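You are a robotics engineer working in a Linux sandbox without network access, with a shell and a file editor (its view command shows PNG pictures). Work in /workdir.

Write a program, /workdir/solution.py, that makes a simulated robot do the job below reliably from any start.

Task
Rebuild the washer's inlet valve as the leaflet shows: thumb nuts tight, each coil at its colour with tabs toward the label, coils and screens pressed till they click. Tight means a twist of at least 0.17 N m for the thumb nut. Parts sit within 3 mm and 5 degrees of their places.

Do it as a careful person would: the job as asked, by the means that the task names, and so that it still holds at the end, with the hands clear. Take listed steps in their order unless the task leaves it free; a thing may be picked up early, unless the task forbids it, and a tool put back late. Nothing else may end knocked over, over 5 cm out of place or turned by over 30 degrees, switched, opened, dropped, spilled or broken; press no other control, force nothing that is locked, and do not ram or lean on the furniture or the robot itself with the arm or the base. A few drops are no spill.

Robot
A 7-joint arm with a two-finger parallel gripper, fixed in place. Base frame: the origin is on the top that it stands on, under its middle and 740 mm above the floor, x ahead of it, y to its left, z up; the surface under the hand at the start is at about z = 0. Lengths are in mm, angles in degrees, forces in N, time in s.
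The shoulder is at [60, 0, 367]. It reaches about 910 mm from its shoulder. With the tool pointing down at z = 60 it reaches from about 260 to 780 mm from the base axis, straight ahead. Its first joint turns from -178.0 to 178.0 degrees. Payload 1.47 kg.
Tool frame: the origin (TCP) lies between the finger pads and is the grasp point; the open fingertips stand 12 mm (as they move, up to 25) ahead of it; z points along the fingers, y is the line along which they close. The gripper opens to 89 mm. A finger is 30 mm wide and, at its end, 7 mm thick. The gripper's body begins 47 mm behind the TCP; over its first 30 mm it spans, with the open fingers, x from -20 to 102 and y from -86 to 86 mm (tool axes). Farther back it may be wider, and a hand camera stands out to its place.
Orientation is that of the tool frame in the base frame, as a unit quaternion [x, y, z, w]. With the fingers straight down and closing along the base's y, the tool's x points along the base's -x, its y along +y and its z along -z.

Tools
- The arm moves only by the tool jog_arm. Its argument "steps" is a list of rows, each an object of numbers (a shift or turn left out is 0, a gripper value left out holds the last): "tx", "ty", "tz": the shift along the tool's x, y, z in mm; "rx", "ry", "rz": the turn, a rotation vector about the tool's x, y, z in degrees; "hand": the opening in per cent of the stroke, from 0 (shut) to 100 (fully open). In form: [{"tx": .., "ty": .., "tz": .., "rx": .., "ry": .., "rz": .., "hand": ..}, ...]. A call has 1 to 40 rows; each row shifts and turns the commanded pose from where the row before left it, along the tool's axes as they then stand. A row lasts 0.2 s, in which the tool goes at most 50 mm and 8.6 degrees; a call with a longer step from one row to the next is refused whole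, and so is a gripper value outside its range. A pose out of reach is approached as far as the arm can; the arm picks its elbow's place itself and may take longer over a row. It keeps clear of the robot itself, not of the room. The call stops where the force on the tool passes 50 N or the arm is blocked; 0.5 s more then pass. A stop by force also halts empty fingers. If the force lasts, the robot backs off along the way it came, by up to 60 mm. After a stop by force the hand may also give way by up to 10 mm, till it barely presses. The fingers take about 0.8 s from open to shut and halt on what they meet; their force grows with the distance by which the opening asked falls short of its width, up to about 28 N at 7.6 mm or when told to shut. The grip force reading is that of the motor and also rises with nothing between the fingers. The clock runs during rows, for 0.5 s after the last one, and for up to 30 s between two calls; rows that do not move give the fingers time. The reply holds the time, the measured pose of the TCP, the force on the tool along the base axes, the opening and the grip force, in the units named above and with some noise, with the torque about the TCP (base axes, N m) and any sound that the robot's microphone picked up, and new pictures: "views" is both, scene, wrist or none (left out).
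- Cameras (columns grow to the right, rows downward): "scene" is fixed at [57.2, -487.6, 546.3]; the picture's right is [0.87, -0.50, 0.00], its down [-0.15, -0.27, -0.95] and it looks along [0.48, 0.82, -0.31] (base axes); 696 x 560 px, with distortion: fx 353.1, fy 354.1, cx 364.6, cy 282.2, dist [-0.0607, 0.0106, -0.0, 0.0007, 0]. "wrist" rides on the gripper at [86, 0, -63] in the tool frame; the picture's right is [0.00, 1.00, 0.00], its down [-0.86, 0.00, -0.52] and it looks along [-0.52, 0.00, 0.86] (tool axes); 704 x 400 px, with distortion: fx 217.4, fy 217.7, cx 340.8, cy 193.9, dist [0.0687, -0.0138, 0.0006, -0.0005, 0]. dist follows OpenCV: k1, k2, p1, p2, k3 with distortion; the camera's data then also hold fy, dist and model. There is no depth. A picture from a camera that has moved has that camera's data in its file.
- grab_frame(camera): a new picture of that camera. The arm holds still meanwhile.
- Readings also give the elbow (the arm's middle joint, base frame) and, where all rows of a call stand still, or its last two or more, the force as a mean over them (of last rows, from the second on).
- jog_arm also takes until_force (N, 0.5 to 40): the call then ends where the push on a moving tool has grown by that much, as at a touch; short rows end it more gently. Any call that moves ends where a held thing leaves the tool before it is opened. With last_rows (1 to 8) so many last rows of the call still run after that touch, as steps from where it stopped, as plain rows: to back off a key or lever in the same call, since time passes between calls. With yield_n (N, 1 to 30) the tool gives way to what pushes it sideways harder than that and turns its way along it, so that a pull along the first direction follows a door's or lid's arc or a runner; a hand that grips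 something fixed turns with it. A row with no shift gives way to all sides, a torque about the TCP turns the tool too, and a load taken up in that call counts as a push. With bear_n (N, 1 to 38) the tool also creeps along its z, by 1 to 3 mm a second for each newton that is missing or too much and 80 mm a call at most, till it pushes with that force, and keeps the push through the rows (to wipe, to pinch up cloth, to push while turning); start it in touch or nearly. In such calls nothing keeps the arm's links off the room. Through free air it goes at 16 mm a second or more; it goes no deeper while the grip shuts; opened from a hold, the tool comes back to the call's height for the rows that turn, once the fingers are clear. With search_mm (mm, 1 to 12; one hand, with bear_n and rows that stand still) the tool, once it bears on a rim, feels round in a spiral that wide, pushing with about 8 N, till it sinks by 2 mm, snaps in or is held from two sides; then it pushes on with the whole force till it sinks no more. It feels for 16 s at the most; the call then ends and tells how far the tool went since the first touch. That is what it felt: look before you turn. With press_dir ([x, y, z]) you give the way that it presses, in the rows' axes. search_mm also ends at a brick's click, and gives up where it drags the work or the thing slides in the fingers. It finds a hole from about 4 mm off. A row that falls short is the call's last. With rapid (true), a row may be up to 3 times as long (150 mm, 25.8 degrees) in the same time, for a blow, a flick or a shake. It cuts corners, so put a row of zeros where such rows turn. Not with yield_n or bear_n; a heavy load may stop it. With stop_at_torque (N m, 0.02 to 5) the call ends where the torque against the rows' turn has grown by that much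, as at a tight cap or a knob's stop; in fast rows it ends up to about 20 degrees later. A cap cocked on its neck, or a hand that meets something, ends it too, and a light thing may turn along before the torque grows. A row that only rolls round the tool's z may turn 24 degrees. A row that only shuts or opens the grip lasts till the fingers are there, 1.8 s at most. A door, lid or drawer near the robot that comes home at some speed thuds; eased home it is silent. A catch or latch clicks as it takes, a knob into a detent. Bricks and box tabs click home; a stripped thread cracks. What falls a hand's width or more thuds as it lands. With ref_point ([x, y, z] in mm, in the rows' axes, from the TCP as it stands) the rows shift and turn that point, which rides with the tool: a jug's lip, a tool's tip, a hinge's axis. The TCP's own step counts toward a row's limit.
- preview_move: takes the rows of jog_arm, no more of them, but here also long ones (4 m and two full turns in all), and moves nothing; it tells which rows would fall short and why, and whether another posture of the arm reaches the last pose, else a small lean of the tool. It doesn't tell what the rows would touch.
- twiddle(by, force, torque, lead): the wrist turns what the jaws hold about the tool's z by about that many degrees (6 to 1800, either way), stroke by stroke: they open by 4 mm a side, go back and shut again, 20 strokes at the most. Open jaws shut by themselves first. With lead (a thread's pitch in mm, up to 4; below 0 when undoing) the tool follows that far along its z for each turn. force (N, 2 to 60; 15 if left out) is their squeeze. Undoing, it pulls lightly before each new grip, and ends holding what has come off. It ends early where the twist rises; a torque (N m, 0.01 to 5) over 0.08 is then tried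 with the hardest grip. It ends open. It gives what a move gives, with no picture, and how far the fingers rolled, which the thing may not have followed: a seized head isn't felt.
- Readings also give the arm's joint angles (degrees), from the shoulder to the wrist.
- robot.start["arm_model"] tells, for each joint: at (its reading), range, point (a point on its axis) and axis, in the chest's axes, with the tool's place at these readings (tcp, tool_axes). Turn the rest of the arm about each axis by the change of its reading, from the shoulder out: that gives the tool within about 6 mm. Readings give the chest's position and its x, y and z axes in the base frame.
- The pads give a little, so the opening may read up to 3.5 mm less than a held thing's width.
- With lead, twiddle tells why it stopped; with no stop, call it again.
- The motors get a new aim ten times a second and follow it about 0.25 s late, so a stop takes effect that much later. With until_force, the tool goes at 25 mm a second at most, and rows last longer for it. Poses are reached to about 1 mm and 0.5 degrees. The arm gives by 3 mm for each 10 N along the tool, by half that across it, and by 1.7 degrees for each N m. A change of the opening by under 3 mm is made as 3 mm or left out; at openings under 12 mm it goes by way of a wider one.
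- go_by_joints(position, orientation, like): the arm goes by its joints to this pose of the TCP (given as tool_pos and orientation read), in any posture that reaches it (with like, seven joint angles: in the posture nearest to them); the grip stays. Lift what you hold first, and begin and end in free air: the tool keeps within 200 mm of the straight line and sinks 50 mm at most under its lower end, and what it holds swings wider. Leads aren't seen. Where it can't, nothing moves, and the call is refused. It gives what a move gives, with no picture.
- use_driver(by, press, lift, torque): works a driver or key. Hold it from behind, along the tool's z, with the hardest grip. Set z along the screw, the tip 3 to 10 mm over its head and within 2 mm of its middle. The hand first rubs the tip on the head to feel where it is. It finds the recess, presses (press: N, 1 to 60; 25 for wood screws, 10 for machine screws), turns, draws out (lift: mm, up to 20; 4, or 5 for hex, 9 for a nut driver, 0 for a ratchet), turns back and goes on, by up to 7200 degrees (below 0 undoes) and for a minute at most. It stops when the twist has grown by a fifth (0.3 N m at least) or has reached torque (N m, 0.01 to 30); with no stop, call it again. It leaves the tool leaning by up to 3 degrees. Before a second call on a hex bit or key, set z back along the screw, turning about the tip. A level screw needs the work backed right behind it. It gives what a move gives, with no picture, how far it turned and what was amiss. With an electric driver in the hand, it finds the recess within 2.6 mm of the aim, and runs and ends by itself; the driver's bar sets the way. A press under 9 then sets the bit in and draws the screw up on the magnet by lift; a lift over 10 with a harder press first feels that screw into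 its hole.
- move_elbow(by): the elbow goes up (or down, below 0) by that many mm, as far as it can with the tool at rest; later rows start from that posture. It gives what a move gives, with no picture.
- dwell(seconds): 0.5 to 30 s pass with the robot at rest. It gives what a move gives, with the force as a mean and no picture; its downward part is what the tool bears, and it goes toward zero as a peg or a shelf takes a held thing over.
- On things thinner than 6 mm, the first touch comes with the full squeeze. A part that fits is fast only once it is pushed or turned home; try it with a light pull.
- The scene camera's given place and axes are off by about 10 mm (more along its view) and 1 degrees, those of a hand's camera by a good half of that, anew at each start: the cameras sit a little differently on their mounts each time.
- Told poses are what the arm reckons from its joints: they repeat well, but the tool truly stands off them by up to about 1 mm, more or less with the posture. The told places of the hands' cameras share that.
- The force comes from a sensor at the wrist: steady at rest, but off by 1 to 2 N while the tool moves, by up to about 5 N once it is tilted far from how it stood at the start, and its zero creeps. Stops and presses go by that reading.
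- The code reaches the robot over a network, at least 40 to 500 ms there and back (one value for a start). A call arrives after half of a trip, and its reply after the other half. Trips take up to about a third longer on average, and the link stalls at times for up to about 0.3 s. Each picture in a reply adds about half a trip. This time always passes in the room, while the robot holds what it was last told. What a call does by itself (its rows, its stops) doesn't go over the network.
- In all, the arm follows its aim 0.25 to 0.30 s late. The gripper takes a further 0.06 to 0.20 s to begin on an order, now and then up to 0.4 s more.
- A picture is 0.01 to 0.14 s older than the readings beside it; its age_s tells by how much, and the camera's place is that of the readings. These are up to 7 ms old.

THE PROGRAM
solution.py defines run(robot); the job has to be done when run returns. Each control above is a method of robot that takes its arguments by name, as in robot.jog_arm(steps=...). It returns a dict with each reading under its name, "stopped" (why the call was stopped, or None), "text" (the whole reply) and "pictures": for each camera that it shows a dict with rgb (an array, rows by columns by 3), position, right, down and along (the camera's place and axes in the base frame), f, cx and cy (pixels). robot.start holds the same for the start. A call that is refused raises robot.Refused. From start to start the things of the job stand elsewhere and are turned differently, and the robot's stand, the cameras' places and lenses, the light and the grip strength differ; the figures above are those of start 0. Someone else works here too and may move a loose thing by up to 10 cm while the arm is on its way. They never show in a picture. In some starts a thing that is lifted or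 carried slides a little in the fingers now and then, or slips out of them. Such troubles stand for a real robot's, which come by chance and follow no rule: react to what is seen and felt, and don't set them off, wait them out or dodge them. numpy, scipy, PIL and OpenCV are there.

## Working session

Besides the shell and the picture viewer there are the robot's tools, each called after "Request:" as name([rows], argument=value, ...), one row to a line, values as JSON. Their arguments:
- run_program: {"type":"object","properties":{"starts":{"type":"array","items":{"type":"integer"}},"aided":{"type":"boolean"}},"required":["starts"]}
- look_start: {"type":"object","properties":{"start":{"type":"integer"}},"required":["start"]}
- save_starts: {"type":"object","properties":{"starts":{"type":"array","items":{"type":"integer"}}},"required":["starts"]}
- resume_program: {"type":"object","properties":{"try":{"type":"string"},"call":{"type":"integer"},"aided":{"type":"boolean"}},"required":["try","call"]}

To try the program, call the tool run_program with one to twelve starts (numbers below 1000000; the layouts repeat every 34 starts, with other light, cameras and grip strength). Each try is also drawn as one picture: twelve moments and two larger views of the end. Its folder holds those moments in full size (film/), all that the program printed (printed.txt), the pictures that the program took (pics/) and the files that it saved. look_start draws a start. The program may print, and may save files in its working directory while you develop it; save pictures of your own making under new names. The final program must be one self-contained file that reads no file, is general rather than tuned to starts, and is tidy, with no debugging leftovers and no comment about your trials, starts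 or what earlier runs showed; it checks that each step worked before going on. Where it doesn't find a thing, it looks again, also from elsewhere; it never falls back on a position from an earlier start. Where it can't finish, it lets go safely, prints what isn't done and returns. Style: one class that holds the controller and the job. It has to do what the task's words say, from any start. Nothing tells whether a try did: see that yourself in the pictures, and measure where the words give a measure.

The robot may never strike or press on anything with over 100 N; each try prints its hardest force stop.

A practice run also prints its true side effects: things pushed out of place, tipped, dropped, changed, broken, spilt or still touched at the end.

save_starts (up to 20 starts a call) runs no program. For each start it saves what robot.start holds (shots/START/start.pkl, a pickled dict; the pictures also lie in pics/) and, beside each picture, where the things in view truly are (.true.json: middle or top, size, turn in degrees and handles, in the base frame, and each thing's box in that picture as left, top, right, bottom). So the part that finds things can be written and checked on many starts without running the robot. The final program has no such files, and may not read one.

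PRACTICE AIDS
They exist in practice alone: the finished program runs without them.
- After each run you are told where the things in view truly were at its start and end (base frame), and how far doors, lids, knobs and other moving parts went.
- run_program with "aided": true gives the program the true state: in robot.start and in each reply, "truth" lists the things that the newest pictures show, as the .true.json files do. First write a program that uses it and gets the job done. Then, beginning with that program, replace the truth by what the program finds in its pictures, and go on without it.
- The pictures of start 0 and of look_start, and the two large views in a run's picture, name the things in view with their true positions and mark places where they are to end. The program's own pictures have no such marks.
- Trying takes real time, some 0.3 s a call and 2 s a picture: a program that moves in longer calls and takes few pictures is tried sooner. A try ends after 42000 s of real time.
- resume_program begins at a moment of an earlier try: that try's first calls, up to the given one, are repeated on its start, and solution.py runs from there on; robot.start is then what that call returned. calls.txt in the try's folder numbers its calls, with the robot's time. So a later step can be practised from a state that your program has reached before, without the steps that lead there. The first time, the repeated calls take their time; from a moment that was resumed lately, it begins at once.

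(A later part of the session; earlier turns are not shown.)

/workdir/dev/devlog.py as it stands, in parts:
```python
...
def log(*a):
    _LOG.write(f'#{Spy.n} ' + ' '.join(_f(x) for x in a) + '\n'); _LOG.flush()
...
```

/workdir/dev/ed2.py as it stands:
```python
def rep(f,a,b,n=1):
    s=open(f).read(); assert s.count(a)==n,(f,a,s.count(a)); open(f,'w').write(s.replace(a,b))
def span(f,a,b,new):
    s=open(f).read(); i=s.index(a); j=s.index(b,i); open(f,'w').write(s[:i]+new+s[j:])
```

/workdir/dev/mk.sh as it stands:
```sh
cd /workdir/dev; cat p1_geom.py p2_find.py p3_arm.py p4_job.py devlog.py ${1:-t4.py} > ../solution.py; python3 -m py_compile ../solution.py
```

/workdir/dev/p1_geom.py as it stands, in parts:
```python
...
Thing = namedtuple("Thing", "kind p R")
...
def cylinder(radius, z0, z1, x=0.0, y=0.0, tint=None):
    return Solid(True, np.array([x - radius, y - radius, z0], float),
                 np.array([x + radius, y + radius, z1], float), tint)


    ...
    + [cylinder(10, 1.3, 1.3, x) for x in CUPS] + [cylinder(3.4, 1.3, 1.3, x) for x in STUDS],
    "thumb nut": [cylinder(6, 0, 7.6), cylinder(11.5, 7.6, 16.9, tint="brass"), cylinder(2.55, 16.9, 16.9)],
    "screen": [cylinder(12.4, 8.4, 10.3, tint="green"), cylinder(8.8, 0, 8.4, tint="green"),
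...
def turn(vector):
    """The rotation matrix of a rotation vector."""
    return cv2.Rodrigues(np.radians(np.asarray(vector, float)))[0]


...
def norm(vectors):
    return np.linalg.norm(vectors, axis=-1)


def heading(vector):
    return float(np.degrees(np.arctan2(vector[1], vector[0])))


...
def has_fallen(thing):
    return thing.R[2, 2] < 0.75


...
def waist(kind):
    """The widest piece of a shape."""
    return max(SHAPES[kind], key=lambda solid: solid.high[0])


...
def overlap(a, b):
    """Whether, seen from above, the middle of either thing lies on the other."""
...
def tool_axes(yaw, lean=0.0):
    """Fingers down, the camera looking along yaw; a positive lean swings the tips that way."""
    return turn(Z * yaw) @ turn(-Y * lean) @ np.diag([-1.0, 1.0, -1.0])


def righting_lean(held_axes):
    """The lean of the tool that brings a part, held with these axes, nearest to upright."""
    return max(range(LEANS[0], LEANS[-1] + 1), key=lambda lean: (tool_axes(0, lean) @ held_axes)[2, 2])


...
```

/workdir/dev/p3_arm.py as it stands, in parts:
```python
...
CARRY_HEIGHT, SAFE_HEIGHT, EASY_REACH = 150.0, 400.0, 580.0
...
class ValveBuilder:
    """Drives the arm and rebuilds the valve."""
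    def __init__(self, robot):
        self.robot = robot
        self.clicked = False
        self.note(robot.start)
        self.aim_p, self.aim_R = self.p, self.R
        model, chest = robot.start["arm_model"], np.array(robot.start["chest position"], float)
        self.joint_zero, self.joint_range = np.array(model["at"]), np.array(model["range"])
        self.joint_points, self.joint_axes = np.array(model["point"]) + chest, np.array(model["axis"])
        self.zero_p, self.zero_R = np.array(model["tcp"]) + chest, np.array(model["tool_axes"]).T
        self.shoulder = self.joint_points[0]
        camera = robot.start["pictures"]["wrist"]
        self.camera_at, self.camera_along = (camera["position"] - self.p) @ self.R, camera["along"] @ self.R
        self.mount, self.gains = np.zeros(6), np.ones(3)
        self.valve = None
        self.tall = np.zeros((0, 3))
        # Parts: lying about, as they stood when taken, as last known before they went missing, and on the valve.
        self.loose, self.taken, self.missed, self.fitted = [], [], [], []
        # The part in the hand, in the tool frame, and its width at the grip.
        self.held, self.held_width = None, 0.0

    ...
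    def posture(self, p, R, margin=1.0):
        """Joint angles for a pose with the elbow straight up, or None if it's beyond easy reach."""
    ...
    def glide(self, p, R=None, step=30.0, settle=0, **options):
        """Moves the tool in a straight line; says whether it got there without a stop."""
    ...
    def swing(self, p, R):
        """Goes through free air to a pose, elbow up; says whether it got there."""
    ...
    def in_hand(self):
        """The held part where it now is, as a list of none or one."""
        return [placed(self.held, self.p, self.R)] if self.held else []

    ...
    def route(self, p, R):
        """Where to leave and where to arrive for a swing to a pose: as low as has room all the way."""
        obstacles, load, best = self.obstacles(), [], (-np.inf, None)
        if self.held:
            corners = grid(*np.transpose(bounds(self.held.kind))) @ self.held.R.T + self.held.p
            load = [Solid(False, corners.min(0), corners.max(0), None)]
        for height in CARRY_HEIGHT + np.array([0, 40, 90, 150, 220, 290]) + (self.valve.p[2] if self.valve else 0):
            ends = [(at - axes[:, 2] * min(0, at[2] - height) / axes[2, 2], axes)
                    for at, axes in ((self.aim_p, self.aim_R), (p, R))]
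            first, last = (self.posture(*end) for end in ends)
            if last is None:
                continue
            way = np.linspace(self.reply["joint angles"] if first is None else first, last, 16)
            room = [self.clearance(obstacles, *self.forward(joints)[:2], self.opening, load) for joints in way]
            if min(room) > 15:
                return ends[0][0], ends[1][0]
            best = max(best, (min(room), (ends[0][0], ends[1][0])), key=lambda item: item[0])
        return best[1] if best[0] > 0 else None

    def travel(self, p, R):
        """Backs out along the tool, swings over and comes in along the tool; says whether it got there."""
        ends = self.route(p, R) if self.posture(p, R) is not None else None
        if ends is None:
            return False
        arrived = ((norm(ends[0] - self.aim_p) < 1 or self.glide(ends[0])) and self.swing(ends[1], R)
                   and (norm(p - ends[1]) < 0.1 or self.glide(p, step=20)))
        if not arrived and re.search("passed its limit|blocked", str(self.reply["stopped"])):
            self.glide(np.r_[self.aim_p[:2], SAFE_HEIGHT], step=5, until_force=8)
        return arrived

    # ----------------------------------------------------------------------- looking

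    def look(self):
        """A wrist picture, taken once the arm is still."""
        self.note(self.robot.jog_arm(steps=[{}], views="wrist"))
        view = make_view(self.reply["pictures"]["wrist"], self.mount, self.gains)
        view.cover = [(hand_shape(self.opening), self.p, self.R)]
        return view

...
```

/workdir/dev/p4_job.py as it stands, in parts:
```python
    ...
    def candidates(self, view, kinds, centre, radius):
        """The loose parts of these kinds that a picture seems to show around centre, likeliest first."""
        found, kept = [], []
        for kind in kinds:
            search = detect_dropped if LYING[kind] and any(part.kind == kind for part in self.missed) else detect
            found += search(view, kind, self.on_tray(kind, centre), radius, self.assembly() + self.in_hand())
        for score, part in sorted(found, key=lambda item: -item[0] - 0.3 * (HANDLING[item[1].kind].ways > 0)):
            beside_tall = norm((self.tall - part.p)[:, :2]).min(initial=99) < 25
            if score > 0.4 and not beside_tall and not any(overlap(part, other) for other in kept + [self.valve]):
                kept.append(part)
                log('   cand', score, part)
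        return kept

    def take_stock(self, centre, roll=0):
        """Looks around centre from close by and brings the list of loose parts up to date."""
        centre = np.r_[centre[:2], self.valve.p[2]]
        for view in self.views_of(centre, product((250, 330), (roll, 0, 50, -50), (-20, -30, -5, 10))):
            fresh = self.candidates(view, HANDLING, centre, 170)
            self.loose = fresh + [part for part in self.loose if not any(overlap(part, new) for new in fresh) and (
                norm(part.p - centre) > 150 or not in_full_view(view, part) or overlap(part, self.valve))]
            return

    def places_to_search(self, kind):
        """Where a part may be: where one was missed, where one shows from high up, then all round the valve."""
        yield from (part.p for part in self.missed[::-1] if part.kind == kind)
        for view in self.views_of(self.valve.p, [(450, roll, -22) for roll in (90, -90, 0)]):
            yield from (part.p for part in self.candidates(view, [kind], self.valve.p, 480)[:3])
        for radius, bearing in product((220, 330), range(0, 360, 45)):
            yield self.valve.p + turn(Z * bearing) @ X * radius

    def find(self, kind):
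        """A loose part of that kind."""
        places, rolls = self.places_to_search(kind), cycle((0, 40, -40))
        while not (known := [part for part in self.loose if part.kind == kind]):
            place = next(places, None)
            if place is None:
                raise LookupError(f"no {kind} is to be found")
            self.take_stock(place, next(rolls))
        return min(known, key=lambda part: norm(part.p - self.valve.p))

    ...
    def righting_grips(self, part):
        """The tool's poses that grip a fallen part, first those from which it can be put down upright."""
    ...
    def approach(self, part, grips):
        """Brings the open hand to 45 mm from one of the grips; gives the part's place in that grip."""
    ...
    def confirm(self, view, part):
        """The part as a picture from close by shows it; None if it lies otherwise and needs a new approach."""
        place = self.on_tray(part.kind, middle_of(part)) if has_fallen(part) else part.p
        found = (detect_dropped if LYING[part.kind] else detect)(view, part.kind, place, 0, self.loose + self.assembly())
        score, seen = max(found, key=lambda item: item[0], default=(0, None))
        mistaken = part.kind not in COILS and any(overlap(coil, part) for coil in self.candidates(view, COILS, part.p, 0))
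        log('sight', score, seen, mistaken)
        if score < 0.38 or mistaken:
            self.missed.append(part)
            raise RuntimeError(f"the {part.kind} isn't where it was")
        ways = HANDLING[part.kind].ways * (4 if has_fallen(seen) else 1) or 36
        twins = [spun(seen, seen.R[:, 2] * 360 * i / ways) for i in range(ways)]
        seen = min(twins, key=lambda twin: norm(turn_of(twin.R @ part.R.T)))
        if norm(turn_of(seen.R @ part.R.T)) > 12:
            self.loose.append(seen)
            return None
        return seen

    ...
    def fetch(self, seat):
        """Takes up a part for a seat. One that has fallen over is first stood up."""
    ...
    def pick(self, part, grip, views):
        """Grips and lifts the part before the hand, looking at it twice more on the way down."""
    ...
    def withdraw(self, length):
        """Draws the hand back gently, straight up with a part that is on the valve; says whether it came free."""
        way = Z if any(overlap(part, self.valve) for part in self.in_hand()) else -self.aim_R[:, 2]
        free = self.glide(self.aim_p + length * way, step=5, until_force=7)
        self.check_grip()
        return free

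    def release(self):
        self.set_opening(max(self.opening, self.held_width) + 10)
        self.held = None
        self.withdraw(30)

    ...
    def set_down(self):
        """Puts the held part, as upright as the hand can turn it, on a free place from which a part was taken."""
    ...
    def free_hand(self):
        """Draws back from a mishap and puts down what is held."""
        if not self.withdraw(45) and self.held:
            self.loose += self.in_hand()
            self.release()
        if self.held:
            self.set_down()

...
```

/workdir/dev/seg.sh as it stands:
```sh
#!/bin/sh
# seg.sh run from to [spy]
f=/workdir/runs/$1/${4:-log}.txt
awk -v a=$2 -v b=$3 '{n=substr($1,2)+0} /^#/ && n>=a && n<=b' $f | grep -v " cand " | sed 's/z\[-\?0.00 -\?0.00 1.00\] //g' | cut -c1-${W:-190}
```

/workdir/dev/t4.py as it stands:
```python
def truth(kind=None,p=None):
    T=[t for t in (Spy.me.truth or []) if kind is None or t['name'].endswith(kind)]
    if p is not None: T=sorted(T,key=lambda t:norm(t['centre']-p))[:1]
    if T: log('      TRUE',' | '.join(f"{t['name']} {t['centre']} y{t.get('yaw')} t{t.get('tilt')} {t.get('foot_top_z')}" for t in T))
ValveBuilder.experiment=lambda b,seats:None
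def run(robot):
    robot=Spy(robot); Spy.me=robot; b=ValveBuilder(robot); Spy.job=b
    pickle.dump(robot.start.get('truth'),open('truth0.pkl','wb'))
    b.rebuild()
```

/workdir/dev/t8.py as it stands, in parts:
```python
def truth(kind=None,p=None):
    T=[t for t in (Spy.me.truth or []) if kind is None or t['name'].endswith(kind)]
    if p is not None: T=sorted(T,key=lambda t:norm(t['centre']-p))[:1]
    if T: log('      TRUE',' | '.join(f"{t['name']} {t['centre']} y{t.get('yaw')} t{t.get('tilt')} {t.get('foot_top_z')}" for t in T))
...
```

View /tmp/a.png

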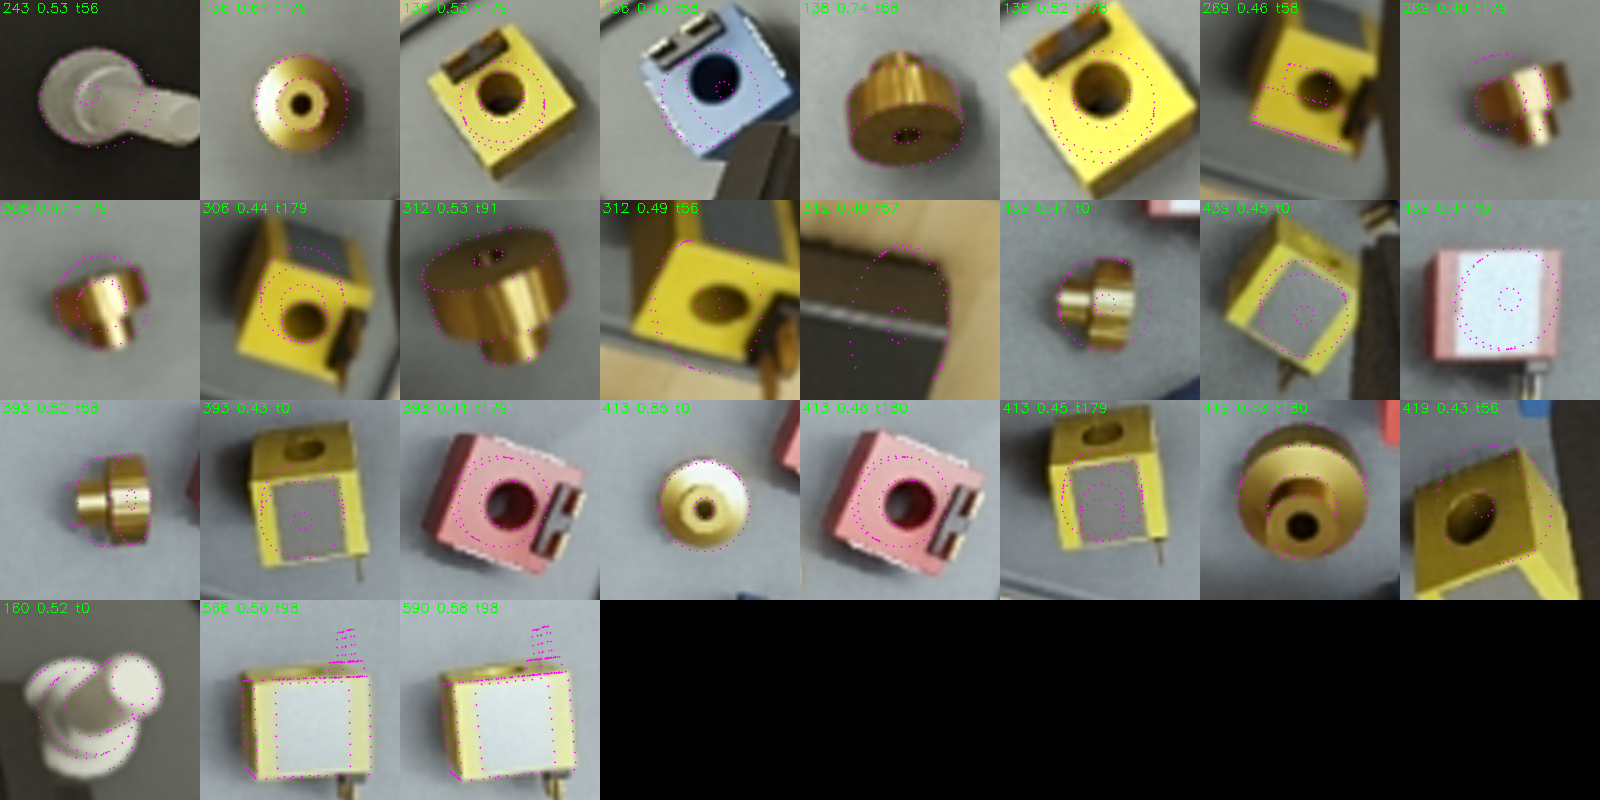

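```bash
cd /workdir/dev && cat > e35.py <<'E'
from ed2 import *
f='p1_geom.py'
rep(f,'''cylinder(11.5, 7.6, 16.9, tint="brass"), cylinder(2.55, 16.9, 16.9)],''','''cylinder(11.5, 7.6, 16.9, tint="brass"), cylinder(2.55, 16.9, 16.9),
                  cylinder(2.55, 0, 0)],''')
f='p3_arm.py'
rep(f,'''            ends = [(at - axes[:, 2] * min(0, at[2] - height) / axes[2, 2], axes)
                    for at, axes in ((self.aim_p, self.aim_R), (p, R))]
''','''            ends = [(raised(at, axes, height), axes) for at, axes in ((self.aim_p, self.aim_R), (p, R))]
''')
span(f,'    def travel(','    # ----------------------------------------------------------------------- looking','''    def travel(self, p, R):
        """Rises, swings over and comes down to a pose; says whether it got there. If not, it rises clear."""
        ends = self.route(p, R) if self.posture(p, R) is not None else None
        if ends is None:
            return False
        arrived = ((norm(ends[0] - self.aim_p) < 1 or self.glide(ends[0])) and self.swing(ends[1], R)
                   and (norm(p - ends[1]) < 0.1 or self.glide(p, step=20)))
        if not arrived and self.aim_p[2] < SAFE_HEIGHT - 5:
            self.glide(np.r_[self.aim_p[:2], SAFE_HEIGHT], step=5, until_force=8)
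        return arrived

''')
f='p1_geom.py'
rep(f,'''def righting_lean(''','''def raised(p, R, height):
    """Where a tool is once it has risen to a height: back along itself, or straight up if it leans far."""
    way = R[:, 2] if R[2, 2] < -0.85 else Z
    return p + way * max(0, height - p[2]) / way[2]


def righting_lean(''')
f='p4_job.py'
rep(f,'''        free = self.glide(self.aim_p + length * way, step=5, until_force=7)
''','''        free = self.glide(self.aim_p + length * way, step=5, until_force=7) or not self.reply["stopped"]
''')
rep(f,'''    def take_stock(self, centre, roll=0):''','''    def take_stock(self, centre, roll=0, lean=0):''')
rep(f,'''(roll, 0, 50, -50), (-20, -30, -5, 10))''','''(roll, 0, 50, -50), (lean, -20, -30, -5, 10))''')
rep(f,'''        yield from (part.p for part in self.missed[::-1] if part.kind == kind)
''','''        yield from [part.p for part in self.missed[::-1] if part.kind == kind][:3] * 2
''')
rep(f,'''places, rolls = self.places_to_search(kind), cycle((0, 40, -40))''','''places = self.places_to_search(kind)''')
rep(f,'''self.take_stock(place, next(rolls))''','''self.take_stock(place)''')
rep(f,'''    def take_stock(self, centre, roll=0, lean=0):
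        """Looks around centre from close by and brings the list of loose parts up to date."""
        centre = np.r_[centre[:2], self.valve.p[2]]
''','''    def take_stock(self, centre):
        """Brings the list of loose parts up to date around centre. Once one is missed, it looks from changing sides."""
        centre, (roll, lean) = np.r_[centre[:2], self.valve.p[2]], next(self.slants) if self.missed else (0, -20)
''')
rep(f,'''        return min(known, key=lambda part: norm(part.p - self.valve.p))''','''        return min(known, key=lambda part: np.inf if has_fallen(part) else norm(part.p - self.valve.p))''')
rep(f,'''            if score > 0.4 and not beside_tall and not any(overlap(part, other) for other in kept + [self.valve]):''','''            least = 0.4 + 0.1 * sum(other.kind == part.kind and overlap(part, other) for other in self.refuted)
            if score > least and not beside_tall and not any(overlap(part, other) for other in kept + [self.valve]):''')
rep(f,'''            self.missed.append(part)
            raise RuntimeError(f"the {part.kind} isn't where it was")''','''            self.missed.append(part)
            self.refuted.append(part)
            raise RuntimeError(f"the {part.kind} isn't where it was")''')
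f='p3_arm.py'
rep(f,'''        # Parts: lying about, as they stood when taken, as last known before they went missing, and on the valve.
        self.loose, self.taken, self.missed, self.fitted = [], [], [], []
''','''        # Parts: lying about, as they stood when taken, as last known, not there at a closer look, and on the valve.
        self.loose, self.taken, self.missed, self.refuted, self.fitted = [], [], [], [], []
        self.slants = cycle([(0, 0), (70, 0), (0, -20), (-70, 0), (35, 10)])
''')
E
python3 e35.py; cat t4.py > t8.py; cat >> t8.py <<'E'
def rev(part):
    w=waist(part.kind); c=part.p+part.R@(w.low+w.high)/2; S=turn(part.R[:,0]*180)
    return Thing(part.kind,c+S@(part.p-c),S@part.R)
def experiment(b,seats):
    rng=np.random.default_rng(int(b.valve.p[0]))
    for seat in (seats[7],seats[3],seats[0],seats[9]):
        log('EXP =====',seat.kind)
        try:
            b.fetch(seat)
            R=tool_axes(heading(b.aim_R[:,1])-90,-56)
            b.glide(b.aim_p+Z*rng.uniform(15,50),R)
            b.missed+=b.in_hand(); b.release(); b.glide(b.aim_p+40*Z)
            for k in range(2):
                b.take_stock(b.missed[-1].p)
                F=[p for p in b.loose if p.kind==seat.kind and has_fallen(p)]
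                if F: break
            log('DROPPED'); truth(seat.kind,b.missed[-1].p)
            if not F and seat.kind=='diaphragm':
                b.fetch(seat); b.travel(b.p*[1,1,0]+Z*110,tool_axes(heading(b.shoulder-b.p)+90,-60)); b.glide(b.aim_p,b.aim_R@turn(Y*30)); b.missed+=b.in_hand(); b.release();  b.glide(b.aim_p+40*Z,b.aim_R@turn(-Y*40))
                b.take_stock(b.missed[-1].p); log('DROPPED'); truth(seat.kind,b.missed[-1].p)
            if F and seat.kind!='guide tube' and rng.random()<0.6:
                known=F[0]; b.loose=[o for o in b.loose if o is not known]
                grip=b.approach(known,b.righting_grips(rev(known))); view=b.look(); part=b.confirm(view,known)
                if part: b.pick(part,grip,[view]); b.held=rev(b.held); b.set_down(); b.take_stock(b.missed[-1].p); log('FLIPPED'); truth(seat.kind,b.missed[-1].p)
        except Exception: log('EXP',traceback.format_exc())
        for k in range(3):
            try:
                if k: b.free_hand(); b.take_stock(b.p)
                b.fetch(seat); b.look(); log('GOT',b.in_hand()[0]); truth(seat.kind,b.p); b.set_down(); break
            except RuntimeError as e: log('TROUBLE',e)
    raise LookupError('test')
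ValveBuilder.experiment=experiment
_find=ValveBuilder.find
def find(b,kind):
    if b.missed and b.missed[-1].kind==kind and getattr(b,'nm',0)!=len(b.missed) and not any(p.kind==kind and norm((p.p-b.missed[-1].p)[:2])<30 for p in b.loose): b.take_stock(b.missed[-1].p)
    b.nm=len(b.missed)
    p=_find(b,kind)
    return next((q for q in b.loose if q.kind==kind and has_fallen(q)),p)
ValveBuilder.find=find
E
sh mk.sh t8.py; cat > ex.sh <<'E'
for r in "$@"; do echo "== $r $(grep ' level ' ../runs/$r/log.txt | cut -c1-22)"; grep -A1 "DROPPED\|FLIPPED\|GOT\|TROUBLE\| sight \|EXP\|Error\|set down" ../runs/$r/log.txt | grep "DROPPED\|FLIPPED\|GOT\|TROUBLE\| sight \|EXP ==\|Error\|TRUE\|set down" | grep -v "raise\|b.fetch" | sed 's/  */ /g; s/ yaw[-0-9.]*//; s/thumb nut \|inlet screen \|screen \|guide tube \|diaphragm //; s/False//; s/\.[0-9]*\([] ,]\)/\1/2g; s/#[0-9]* TRUE/T/; s/ y[-0-9]* \(t[0-9]*\).*/ \1/; s/set down.*/SET/;s/GOT.*/GOT/' | cut -c1-60 | tr '\n' ';' | cut -c1-1900; echo; done
E
```

```text
(no output)
```

Request:
run_program(starts=[125,127,128,129,131,132], aided=true)

```text
start 125: the program ran to its end; ended at 1265 s after 1225 calls; force stops 0; side effects: none; picture: runs/022_start125/film.png
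truly, at the start (base frame, mm): inlet valve body middle [379.0, -406.0, 29.0], turned 23.0 degrees; diaphragm middle [371.0, -686.0, 10.0], turned 93.0 degrees; guide tube middle [316.0, -689.0, 23.0], turned 93.0 degrees; diaphragm middle [368.0, -631.0, 10.0], turned 93.0 degrees; guide tube middle [313.0, -634.0, 23.0], turned 93.0 degrees; diaphragm middle [365.0, -576.0, 10.0], turned 93.0 degrees; guide tube middle [310.0, -579.0, 23.0], turned 93.0 degrees; retainer plate middle [225.0, -140.0, 15.0], turned 87.0 degrees; thumb nut middle [278.0, -178.0, 12.0], turned 87.0 degrees; thumb nut middle [282.0, -108.0, 12.0], turned 87.0 degrees; red coil middle [339.0, -81.0, 21.0], turned 87.0 degrees; yellow coil middle [331.0, -211.0, 21.0], turned 87.0 degrees; blue coil middle [335.0, -146.0, 21.0], turned 87.0 degrees; inlet screen middle [260.0, -667.0, 15.0], turned 93.0 degrees; inlet screen middle [257.0, -607.0, 15.0], turned 93.0 degrees; coil tray middle [280.0, -143.0, 5.0], turned 87.0 degrees
truly, at the end (base frame, mm): inlet valve body middle [379.0, -406.0, 29.0], turned 23.0 degrees; diaphragm middle [371.0, -686.0, 10.0], turned 93.0 degrees; guide tube middle [316.0, -689.0, 23.0], turned 93.0 degrees; diaphragm middle [368.0, -631.0, 10.0], turned 93.0 degrees; guide tube middle [313.0, -634.0, 23.0], turned 93.0 degrees; diaphragm middle [365.0, -576.0, 10.0], turned 93.0 degrees; guide tube middle [310.0, -579.0, 23.0], turned 93.0 degrees; retainer plate middle [225.0, -140.0, 15.0], turned 87.0 degrees; thumb nut middle [290.0, -187.0, 13.0], turned 73.0 degrees; thumb nut middle [282.0, -108.0, 12.0], turned 87.0 degrees; red coil middle [339.0, -81.0, 21.0], turned 87.0 degrees; yellow coil middle [331.0, -211.0, 21.0], turned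 87.0 degrees; blue coil middle [335.0, -146.0, 21.0], turned 87.0 degrees; inlet screen middle [260.0, -667.0, 15.0], turned 93.0 degrees; inlet screen middle [257.0, -607.0, 15.0], turned 93.0 degrees; coil tray middle [280.0, -143.0, 5.0], turned 87.0 degrees
Not done, as no thumb nut is to be found. Still to be fitted: diaphragm, diaphragm, diaphragm, guide tube, guide tube, guide tube, retainer plate, thumb nut, thumb nut, screen, screen, red coil, yellow coil, blue coil.

start 127: the program ran to its end; ended at 1622 s after 1416 calls; force stops 0; side effects: none; picture: runs/022_start127/film.png
truly, at the start (base frame, mm): inlet valve body middle [517.0, 92.0, 23.0], turned -8.0 degrees; diaphragm middle [231.0, 131.0, 4.0], turned -11.0 degrees; guide tube middle [242.0, 185.0, 18.0], turned -11.0 degrees; diaphragm middle [285.0, 121.0, 4.0], turned -11.0 degrees; guide tube middle [296.0, 175.0, 18.0], turned -11.0 degrees; diaphragm middle [339.0, 110.0, 4.0], turned -11.0 degrees; guide tube middle [349.0, 164.0, 18.0], turned -11.0 degrees; retainer plate middle [784.0, 141.0, 10.0], turned -11.0 degrees; thumb nut middle [739.0, 93.0, 6.0], turned -11.0 degrees; thumb nut middle [808.0, 80.0, 6.0], turned -11.0 degrees; red coil middle [826.0, 20.0, 16.0], turned -11.0 degrees; yellow coil middle [699.0, 45.0, 16.0], turned -11.0 degrees; blue coil middle [763.0, 33.0, 16.0], turned -11.0 degrees; inlet screen middle [277.0, 234.0, 9.0], turned -11.0 degrees; inlet screen middle [336.0, 223.0, 9.0], turned -11.0 degrees
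truly, at the end (base frame, mm): inlet valve body middle [517.0, 92.0, 23.0], turned -8.0 degrees; diaphragm middle [231.0, 131.0, 4.0], turned -11.0 degrees; guide tube middle [242.0, 185.0, 18.0], turned -11.0 degrees; diaphragm middle [285.0, 121.0, 4.0], turned -11.0 degrees; guide tube middle [296.0, 175.0, 18.0], turned -11.0 degrees; diaphragm middle [339.0, 110.0, 4.0], turned -11.0 degrees; guide tube middle [348.0, 161.0, 6.0], turned -65.0 degrees; retainer plate middle [784.0, 141.0, 10.0], turned -11.0 degrees; thumb nut middle [740.0, 94.0, 6.0], turned 174.0 degrees; thumb nut middle [808.0, 80.0, 6.0], turned -11.0 degrees; red coil middle [826.0, 20.0, 16.0], turned -11.0 degrees; yellow coil middle [699.0, 45.0, 16.0], turned -11.0 degrees; blue coil middle [763.0, 33.0, 16.0], turned -11.0 degrees; inlet screen middle [277.0, 234.0, 9.0], turned -11.0 degrees; inlet screen middle [336.0, 223.0, 9.0], turned -11.0 degrees; diaphragm tray middle [296.0, 175.0, -3.0], turned -11.0 degrees
Not done, as no guide tube is to be found. Still to be fitted: diaphragm, diaphragm, diaphragm, guide tube, guide tube, guide tube, retainer plate, thumb nut, thumb nut, screen, screen, red coil, yellow coil, blue coil.

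start 128: the program ran to its end; ended at 1359 s after 1253 calls; force stops 0; side effects: none; picture: runs/022_start128/film.png
truly, at the start (base frame, mm): inlet valve body middle [548.0, -55.0, 22.0], turned -133.0 degrees; diaphragm middle [764.0, -247.0, 3.0], turned 136.0 degrees; guide tube middle [726.0, -287.0, 17.0], turned 136.0 degrees; diaphragm middle [724.0, -209.0, 3.0], turned 136.0 degrees; guide tube middle [686.0, -248.0, 17.0], turned 136.0 degrees; diaphragm middle [685.0, -171.0, 3.0], turned 136.0 degrees; guide tube middle [647.0, -210.0, 17.0], turned 136.0 degrees; retainer plate middle [294.0, 55.0, 9.0], turned 127.0 degrees; thumb nut middle [359.0, 61.0, 5.0], turned 127.0 degrees; thumb nut middle [317.0, 117.0, 5.0], turned 127.0 degrees; red coil middle [343.0, 174.0, 15.0], turned 127.0 degrees; yellow coil middle [421.0, 70.0, 15.0], turned 127.0 degrees; blue coil middle [382.0, 122.0, 15.0], turned 127.0 degrees; inlet screen middle [669.0, -309.0, 8.0], turned 136.0 degrees; inlet screen middle [626.0, -267.0, 8.0], turned 136.0 degrees; small red t-shirt middle [251.0, -160.0, 22.0], its own corners (two of the hem, then the upper outer ends) [[238.0, -191.0, 0.0], [260.0, -177.0, -7.0], [354.0, -178.0, -7.0], [161.0, -110.0, -7.0]], the middle of its top edge [270.0, -117.0, -7.0], 22% lying open
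truly, at the end (base frame, mm): inlet valve body middle [548.0, -55.0, 22.0], turned -133.0 degrees; diaphragm middle [764.0, -247.0, 3.0], turned 136.0 degrees; guide tube middle [726.0, -287.0, 17.0], turned 136.0 degrees; diaphragm middle [724.0, -209.0, 3.0], turned 136.0 degrees; guide tube middle [686.0, -248.0, 17.0], turned 136.0 degrees; diaphragm middle [685.0, -171.0, 3.0], turned 136.0 degrees; guide tube middle [647.0, -210.0, 17.0], turned 136.0 degrees; retainer plate middle [294.0, 55.0, 9.0], turned 127.0 degrees; thumb nut middle [351.0, 45.0, 5.0], turned 165.0 degrees; thumb nut middle [317.0, 117.0, 5.0], turned 127.0 degrees; red coil middle [343.0, 174.0, 15.0], turned 127.0 degrees; yellow coil middle [421.0, 70.0, 15.0], turned 127.0 degrees; blue coil middle [382.0, 122.0, 15.0], turned 127.0 degrees; inlet screen middle [669.0, -309.0, 8.0], turned 136.0 degrees; inlet screen middle [626.0, -267.0, 8.0], turned 136.0 degrees; coil tray middle [338.0, 89.0, -2.0], turned 127.0 degrees
Not done, as no thumb nut is to be found. Still to be fitted: diaphragm, diaphragm, diaphragm, guide tube, guide tube, guide tube, retainer plate, thumb nut, thumb nut, screen, screen, red coil, yellow coil, blue coil.

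start 129: the program ran to its end; ended at 1644 s after 1542 calls; force stops 0; side effects: none; picture: runs/022_start129/film.png
truly, at the start (base frame, mm): inlet valve body middle [354.0, 329.0, 25.0], turned -84.0 degrees; diaphragm middle [111.0, 265.0, 6.0], turned 15.0 degrees; guide tube middle [97.0, 318.0, 19.0], turned 15.0 degrees; diaphragm middle [165.0, 279.0, 6.0], turned 15.0 degrees; guide tube middle [151.0, 332.0, 19.0], turned 15.0 degrees; diaphragm middle [218.0, 293.0, 6.0], turned 15.0 degrees; guide tube middle [204.0, 346.0, 19.0], turned 15.0 degrees; retainer plate middle [605.0, 509.0, 11.0], turned 15.0 degrees; thumb nut middle [586.0, 447.0, 8.0], turned 15.0 degrees; thumb nut middle [653.0, 465.0, 8.0], turned 15.0 degrees; red coil middle [696.0, 419.0, 17.0], turned 15.0 degrees; yellow coil middle [571.0, 386.0, 17.0], turned 15.0 degrees; blue coil middle [634.0, 403.0, 17.0], turned 15.0 degrees; inlet screen middle [107.0, 378.0, 11.0], turned 15.0 degrees; inlet screen middle [166.0, 393.0, 11.0], turned 15.0 degrees; inlet valve leaflet middle [50.0, 587.0, 127.0], turned 18.0 degrees
truly, at the end (base frame, mm): inlet valve body middle [354.0, 329.0, 25.0], turned -84.0 degrees; diaphragm middle [111.0, 265.0, 6.0], turned 15.0 degrees; guide tube middle [97.0, 318.0, 19.0], turned 15.0 degrees; diaphragm middle [165.0, 279.0, 6.0], turned 15.0 degrees; guide tube middle [228.0, 355.0, 8.0], turned 81.0 degrees; diaphragm middle [228.0, 316.0, 6.0], turned 7.0 degrees; guide tube middle [188.0, 381.0, 13.0], turned -102.0 degrees; retainer plate middle [606.0, 509.0, 11.0], turned 15.0 degrees; thumb nut middle [586.0, 447.0, 8.0], turned 26.0 degrees; thumb nut middle [653.0, 466.0, 8.0], turned -73.0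 degrees; red coil middle [696.0, 419.0, 17.0], turned 15.0 degrees; yellow coil middle [571.0, 386.0, 17.0], turned 15.0 degrees; blue coil middle [634.0, 403.0, 17.0], turned 15.0 degrees; inlet screen middle [108.0, 378.0, 11.0], turned 15.0 degrees; inlet screen middle [163.0, 395.0, 11.0], turned 15.0 degrees; diaphragm tray middle [151.0, 332.0, -1.0], turned 15.0 degrees
Not done, as no diaphragm is to be found. Still to be fitted: diaphragm, diaphragm, diaphragm, guide tube, guide tube, guide tube, retainer plate, thumb nut, thumb nut, screen, screen, red coil, yellow coil, blue coil.

start 131: the program ran to its end; ended at 599 s after 296 calls; force stops 0; side effects: none; picture: runs/022_start131/film.png
truly, at the start (base frame, mm): inlet valve body middle [558.0, 27.0, 26.0], turned -19.0 degrees; diaphragm middle [815.0, -120.0, 7.0], turned 150.0 degrees; guide tube middle [788.0, -168.0, 20.0], turned 150.0 degrees; diaphragm middle [768.0, -93.0, 7.0], turned 150.0 degrees; guide tube middle [740.0, -140.0, 20.0], turned 150.0 degrees; diaphragm middle [720.0, -65.0, 7.0], turned 150.0 degrees; guide tube middle [693.0, -113.0, 20.0], turned 150.0 degrees; retainer plate middle [280.0, 60.0, 12.0], turned 147.0 degrees; thumb nut middle [339.0, 87.0, 9.0], turned 147.0 degrees; thumb nut middle [281.0, 125.0, 9.0], turned 147.0 degrees; red coil middle [286.0, 188.0, 18.0], turned 147.0 degrees; yellow coil middle [394.0, 117.0, 18.0], turned 147.0 degrees; blue coil middle [340.0, 152.0, 18.0], turned 147.0 degrees; inlet screen middle [738.0, -203.0, 12.0], turned 150.0 degrees; inlet screen middle [687.0, -173.0, 12.0], turned 150.0 degrees; coil tray middle [310.0, 106.0, 2.0], turned 147.0 degrees
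truly, at the end (base frame, mm): inlet valve body middle [558.0, 27.0, 26.0], turned -19.0 degrees; diaphragm middle [816.0, -120.0, 7.0], turned 150.0 degrees; guide tube middle [788.0, -168.0, 20.0], turned 150.0 degrees; diaphragm middle [340.0, 86.0, 7.0], turned 166.0 degrees; guide tube middle [740.0, -140.0, 20.0], turned 150.0 degrees; diaphragm middle [721.0, -65.0, 7.0], turned 149.0 degrees; guide tube middle [733.0, -48.0, 9.0], turned -120.0 degrees; retainer plate middle [280.0, 60.0, 12.0], turned 147.0 degrees; thumb nut middle [583.0, -69.0, 4.0], turned -104.0 degrees; thumb nut middle [281.0, 125.0, 9.0], turned 147.0 degrees; red coil middle [286.0, 188.0, 18.0], turned 147.0 degrees; yellow coil middle [395.0, 117.0, 18.0], turned 147.0 degrees; blue coil middle [340.0, 152.0, 18.0], turned 147.0 degrees; inlet screen middle [693.0, -112.0, 12.0], turned 166.0 degrees; inlet screen middle [295.0, 105.0, 11.0], turned 70.0 degrees; diaphragm tray middle [740.0, -140.0, 0.0], turned 150.0 degrees
Not done, as test. Still to be fitted: diaphragm, diaphragm, diaphragm, guide tube, guide tube, guide tube, retainer plate, thumb nut, thumb nut, screen, screen, red coil, yellow coil, blue coil.

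start 132: the program ran to its end; ended at 1045 s after 408 calls; force stops 0; side effects: none; picture: runs/022_start132/film.png
truly, at the start (base frame, mm): inlet valve body middle [216.0, 496.0, 25.0], turned 114.0 degrees; diaphragm middle [86.0, 764.0, 6.0], turned -78.0 degrees; guide tube middle [140.0, 775.0, 19.0], turned -78.0 degrees; diaphragm middle [97.0, 710.0, 6.0], turned -78.0 degrees; guide tube middle [151.0, 721.0, 19.0], turned -78.0 degrees; diaphragm middle [108.0, 656.0, 6.0], turned -78.0 degrees; guide tube middle [162.0, 667.0, 19.0], turned -78.0 degrees; retainer plate middle [311.0, 252.0, 11.0], turned -82.0 degrees; thumb nut middle [252.0, 279.0, 8.0], turned -82.0 degrees; thumb nut middle [262.0, 209.0, 8.0], turned -82.0 degrees; red coil middle [212.0, 172.0, 17.0], turned -82.0 degrees; yellow coil middle [193.0, 300.0, 17.0], turned -82.0 degrees; blue coil middle [203.0, 236.0, 17.0], turned -82.0 degrees; inlet screen middle [199.0, 761.0, 11.0], turned -78.0 degrees; inlet screen middle [211.0, 702.0, 11.0], turned -78.0 degrees; coil tray middle [257.0, 244.0, 1.0], turned -82.0 degrees
truly, at the end (base frame, mm): inlet valve body middle [216.0, 496.0, 25.0], turned 114.0 degrees; diaphragm middle [86.0, 765.0, 6.0], turned -79.0 degrees; guide tube middle [140.0, 776.0, 19.0], turned -79.0 degrees; diaphragm middle [95.0, 712.0, 6.0], turned -83.0 degrees; guide tube middle [161.0, 667.0, 19.0], turned -71.0 degrees; diaphragm middle [108.0, 657.0, 6.0], turned -50.0 degrees; guide tube middle [257.0, 278.0, 19.0], turned -157.0 degrees; retainer plate middle [280.0, 236.0, 19.0], turned -121.0 degrees; thumb nut middle [273.0, 296.0, 8.0], turned -48.0 degrees; yellow coil middle [193.0, 300.0, 17.0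], turned -82.0 degrees; inlet screen middle [199.0, 762.0, 11.0], turned -79.0 degrees; inlet screen middle [211.0, 703.0, 11.0], turned -46.0 degrees; diaphragm tray middle [151.0, 722.0, -1.0], turned -79.0 degrees; inlet valve leaflet middle [393.0, 828.0, 127.0], turned -80.0 degrees; small red t-shirt middle [461.0, 403.0, 25.0], its own corners (two of the hem, then the upper outer ends) [[489.0, 420.0, 3.0], [463.0, 422.0, -4.0], [386.0, 476.0, -5.0], [507.0, 311.0, -4.0]], the middle of its top edge [421.0, 378.0, -4.0], 22% lying open
Not done, as test. Still to be fitted: diaphragm, diaphragm, diaphragm, guide tube, guide tube, guide tube, retainer plate, thumb nut, thumb nut, screen, screen, red coil, yellow coil, blue coil.
```

```bash
cd /workdir/dev && sh ex.sh $(cd ../runs; ls -d 022_*)
```

```text
== 022_start125 #57 level True 0.43 (0
#62 EXP ===== thumb nut;#73 sight 0.79 <[277 -177 3] t0> ;#226 DROPPED;T [278.0, -178, 12] t0;#306 TROUBLE the hand can't get at the thumb nut;LookupError: no is to be found;

== 022_start127 #57 level True 0.28 (-
#70 EXP ===== thumb nut;#81 sight 0.80 <[739 93 -1] t0> ;#95 DROPPED;T [760.0, 88, 7] t57;#95 TROUBLE the hand can't get at the thumb nut;#105 sight 0.49 <[766 88 3] t57> ;#112 sight 0.87 <[765 88 3] t57> ;#123 SET;#135 sight 0.79 <[740 93 -1] t0> ;#143 GOT;T [741.0, 92, 27] t0;#147 SET;#150 EXP ===== guide tube;#161 sight 0.73 <[349 163 -1] t0> ;#306 DROPPED;T [349.0, 164, 18] t0;#392 TROUBLE the hand can't get at the guide tube;#477 TROUBLE the hand can't get at the guide tube;LookupError: no is to be found;

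== 022_start128 #57 level True 0.11 (-
#62 EXP ===== thumb nut;#73 sight 0.81 <[358 60 -3] t0> ;#232 DROPPED;T [359.0, 61, 5] t0;#320 TROUBLE the hand can't get at the thumb nut;LookupError: no is to be found;

== 022_start129 #57 level True 0.25 (-
#62 EXP ===== thumb nut;#73 sight 0.85 <[653 465 -0] t0> ;#87 DROPPED;T [662.0, 464, 9] t57;#93 sight 0.61 <[669 462 4] t58> ;#104 SET;#110 TROUBLE the hand can't get at the thumb nut;#119 sight 0.78 <[585 447 -0] t0> ;#127 GOT;T [585.0, 447, 28] t0;#131 SET;#134 EXP ===== guide tube;#145 sight 0.74 <[203 346 -0] t0> ;#160 DROPPED;T [200.0, 349, 8] t100;#166 sight 0.51 <[211 365 12] t100> ;#177 SET;#190 sight 0.59 <[208 367 11] t99> ;#197 sight 0.41 <[211 369 11] t99> ;#204 sight 0.52 <[205 368 11] t99> ;#211 sight 0.46 <[214 364 11] t98> ;#218 sight 0.65 <[206 368 12] t99> ;#218 TROUBLE the can't be taken up the right way round;#228 sight 0.71 <[150 332 -0] t0> ;#236 GOT;T [150.0, 333, 38] t0;#240 SET;#243 EXP ===== diaphragm;#250 sight 0.89 <[218 293 -0] t0> ;#411 DROPPED;T [218.0, 293, 6] t0;RuntimeError: the hand can't get at the diaphragm;#519 TROUBLE the hand can't get at the diaphragm;LookupError: no is to be found;

== 022_start131 #57 level True -0.35 (
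#70 EXP ===== thumb nut;#81 sight 0.82 <[339 86 0] t0> ;#96 DROPPED;T [323.0, 97, 9] t180;#102 sight 0.71 <[323 96 17] t180> ;#113 SET;#120 FLIPPED;T [339.0, 86, 9] t180;#126 sight 0.69 <[339 86 17] t180> ;#133 TROUBLE there is no place to put the down;#134 TROUBLE there is no place to put the down;#135 TROUBLE there is no place to put the down;#135 EXP ===== guide tube;#145 sight 0.72 <[692 -113 0] t0> ;#160 DROPPED;T [740.0, -140, 20] t0;#166 sight 0.34 <[711 -112 12] t99> ;#166 TROUBLE the isn't where it was;#178 sight 0.44 <[711 -112 12] t99> ;#190 TROUBLE there is no place to put the down;#193 TROUBLE there is no place to put the down;#193 EXP ===== diaphragm;#199 sight 0.78 <[720 -65 0] t0> ;RuntimeError: something is in the way to the diaphragm;#209 sight 0.90 <[767 -93 0] t0> ;#219 GOT;T [767.0, -92, 27] t1;#223 SET;#226 EXP ===== screen;#232 sight 0.58 <[686 -173 0] t0> ;#248 DROPPED;T [690.0, -174, 11] t114;#254 sight 0.41 <[700 -177 15] t114> ;#265 SET;#277 sight 0.59 <[738 -204 0] t0> ;#287 GOT;T [739.0, -203, 31] t0;#291 SET;LookupError: test;

== 022_start132 #57 level True -0.54 (
#62 EXP ===== thumb nut;#73 sight 0.74 <[251 278 -1] t0> ;#95 DROPPED;T [268.0, 299, 9] t57;#101 sight 0.59 <[274 298 3] t57> ; if part: b.pick(part,grip,[view]); b.held=rev(b.held); b.se;RuntimeError: something is in the way to the thumb nut;#113 sight 0.82 <[274 297 3] t57> ;#124 SET;#137 sight 0.24 <[174 319 9] t89> ;#137 TROUBLE the isn't where it was;#146 TROUBLE the hand can't get at the thumb nut;#156 sight 0.79 <[273 296 -1] t0> ;#164 GOT;T [273.0, 297, 26] t0;#168 SET;#171 EXP ===== guide tube;#181 sight 0.74 <[161 666 -1] t0> ;#194 DROPPED;T [151.0, 721, 19] t0;#200 sight 0.51 <[157 682 10] t99> ;#211 SET;#224 sight 0.69 <[150 720 -1] t0> ;#232 GOT;T [151.0, 719, 39] t0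;#236 SET;#239 EXP ===== diaphragm;#246 sight 0.83 <[107 655 -1] t0> ;#264 DROPPED;T [113.0, 687, 6] t0;#270 sight 0.87 <[111 686 -1] t0> ;#286 DROPPED;T [105.0, 694, 11] t37;#292 sight 0.78 <[96 709 -1] t0> ;#302 TROUBLE the isn't in the fingers;#312 sight 0.87 <[93 710 -1] t0> ;#319 sight 0.75 <[96 689 -1] t0> ;#329 GOT;T [97.0, 691, 28] t12;#333 SET;#336 EXP ===== screen;#342 sight 0.68 <[209 703 -1] t0> ;#358 DROPPED;T [235.0, 712, 10] t113;#364 sight 0.54 <[231 721 13] t114> ;#378 SET;#389 sight 0.70 <[149 720 -1] t0> ;#399 GOT;T [150.0, 718, 27] t0;#403 SET;LookupError: test;
```

```bash
cd /workdir/dev; W=330 ./seg.sh 022_start125 80 88 spy | sed 's/ F\[.*\] w/ w/'; echo; W=300 ./seg.sh 022_start127 89 104 spy | sed 's/ F\[.*\] w/ w/'; echo;  W=260 ./seg.sh 022_start131 131 137 spy | sed 's/ F\[.*\] w/ w/'
```

```text
#80 145.2 jog_arm until_force=7 n=4 tz=-20.0 -> [278.0, -177.1, 57.1] w22.7 g27.5  
#81 149.1 jog_arm n=8 tx=9.01 tz=-19.78 ry=56.0 -> [278.2, -178.0, 74.1] w22.7 g27.2  {'out of reach, approached as far as the arm can': 'row 7 (row 7: joint 5 at its end (1 is at the shoulder); short by 3.0 mm and 7.0 degrees)'}
#82 150.4 jog_arm n=1 hand=37 -> [278.2, -178.1, 74.0] w32.8 g0.1  
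#83 152.2 jog_arm until_force=7 n=6 tz=-30.0 -> [268.7, -169.7, 87.4] w32.8 g0.0  {'out of reach, approached as far as the arm can': "row 5 (row 5: the arm would meet the robot's body; short by 5.0 mm and 0.0 degrees)"}
#84 153.2 jog_arm n=2 tx=26.83 ty=-0.12 tz=-29.67 -> [268.9, -169.7, 88.9] w32.8 g0.1  {'out of reach, approached as far as the arm can': "row 1 (row 1: the arm would meet the robot's body; short by 19.0 mm and 0.0 degrees)"}
#85 154.3 jog_arm n=10 tx=187.48 ty=-0.84 tz=-207.35 -> [268.9, -169.8, 88.8] w32.8 g0.1  {'out of reach, approached as far as the arm can': "row 1 (row 1: the arm would meet the robot's body; short by 28.0 mm and 0.0 degrees)"}
#86 155.2 jog_arm until_force=8 n=40 tx=132.51 ty=-0.6 tz=-146.56 -> [268.9, -169.8, 88.8] w32.8 g0.1  {'out of reach, approached as far as the arm can': "row 1 (row 1: the arm would meet the robot's body; short by 5.0 mm and 0.0 degrees)"}
#87 156.2 jog_arm n=10 tx=187.54 ty=-0.84 tz=-207.42 -> [268.9, -169.8, 88.8] w32.8 g0.0  {'out of reach, approached as far as the arm can': "row 1 (row 1: the arm would meet the robot's body; short by 28.0 mm and 0.0 degrees)"}
#88 157.2 jog_arm until_force=8 n=40 tx=132.51 ty=-0.6 tz=-146.56 -> [268.9, -169.8, 88.8] w32.8 g0.0  {'out of reach, approached as far as the arm can': "row 1 (row 1: the arm would meet the robot's body; short by 5.0 mm and 0.0 degrees)"}

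#89 169.8 jog_arm n=7 tx=6.95 tz=-15.61 ry=56.0 -> [739.4, 93.6, 69.5] w22.0 g27.4  
#90 171.0 jog_arm n=1 hand=37 -> [739.6, 93.7, 69.4] w33.2 g0.2  
#91 173.2 jog_arm until_force=7 n=7 tz=-30.0 -> [715.1, 99.4, 86.2] w33.2 g0.0  
#92 174.3 jog_arm n=2 tx=33.16 tz=-22.37 -> [714.6, 98.1, 126.0] w33.2 g0.1  
#93 175.4 jog_arm n=1 tx=13.83 tz=-9.33 -> [714.5, 98.2, 142.7] w33.2 g0.0  
#94 178.3 go_by_joints p=[755.04 86.78 148.36] -> [755.1, 85.5, 147.7] w33.2 g0.1   J[7.5, 45.1, -0.5, 89.3, 0.3, 25.4, -0.1]
#95 180.1 jog_arm views=wrist n=1 -> [755.1, 86.7, 148.5] w33.2 g0.1  
#96 196.7 jog_arm until_force=7 n=9 tz=-45.0 -> [739.8, 85.2, 190.4] w33.2 g0.0  
#97 199.0 go_by_joints p=[748.90 126.72 143.14] -> [749.2, 126.8, 143.0] w33.2 g0.1   J[9.8, 60.9, 1.2, 54.0, -1.0, 65.2, -66.2]
#98 200.0 jog_arm n=1 tz=0.29 -> [749.3, 126.8, 142.8] w33.2 g0.1  
#99 201.0 jog_arm views=wrist n=1 -> [749.3, 126.8, 142.9] w33.2 g0.1  
#100 216.6 go_by_joints p=[758.87 96.58 143.14] -> [759.0, 97.0, 142.9] w33.2 g0.0   J[8.0, 62.9, -0.3, 50.4, 0.5, 66.8, -60.3]
#101 217.6 jog_arm n=1 tz=2.02 -> [759.1, 96.7, 140.7] w33.2 g0.1  
#102 218.8 jog_arm n=1 hand=44 -> [759.2, 96.8, 140.9] w39.1 g0.0  
#103 None preview_move n=8 tz=110.0 -> None FNone TNone wNone gNone  {'every row is in reach': ''}
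#104 220.7 jog_arm n=4 tz=65.0 -> [759.0, 96.7, 76.7] w39.1 g0.1  

#131 234.9 jog_arm until_force=5 n=1 tx=0.12 ty=0.04 tz=-0.19 -> [345.1, 93.2, 27.1] w39.1 g0.2  
#132 236.6 jog_arm n=1 hand=16 -> [345.1, 93.2, 27.0] w22.1 g27.6  
#133 238.0 jog_arm until_force=7 n=4 tz=-20.0 -> [345.7, 93.2, 47.3] w22.1 g27.7  
#134 240.5 jog_arm until_force=7 n=9 tz=-45.0 -> [346.9, 94.3, 91.8] w22.1 g27.9  
#135 243.0 jog_arm until_force=7 n=9 tz=-45.0 -> [347.5, 95.5, 137.2] w22.1 g27.7  
#136 243.8 jog_arm n=1 tz=-8.28 -> [347.5, 95.5, 144.9] w22.1 g27.7  
#137 246.2 go_by_joints p=[554.80 37.79 347.36] -> [554.8, 37.4, 347.5] w22.1 g27.4   J[-5.9, 6.0, 0.7, 107.9, 23.3, 70.9, -106.4]
```

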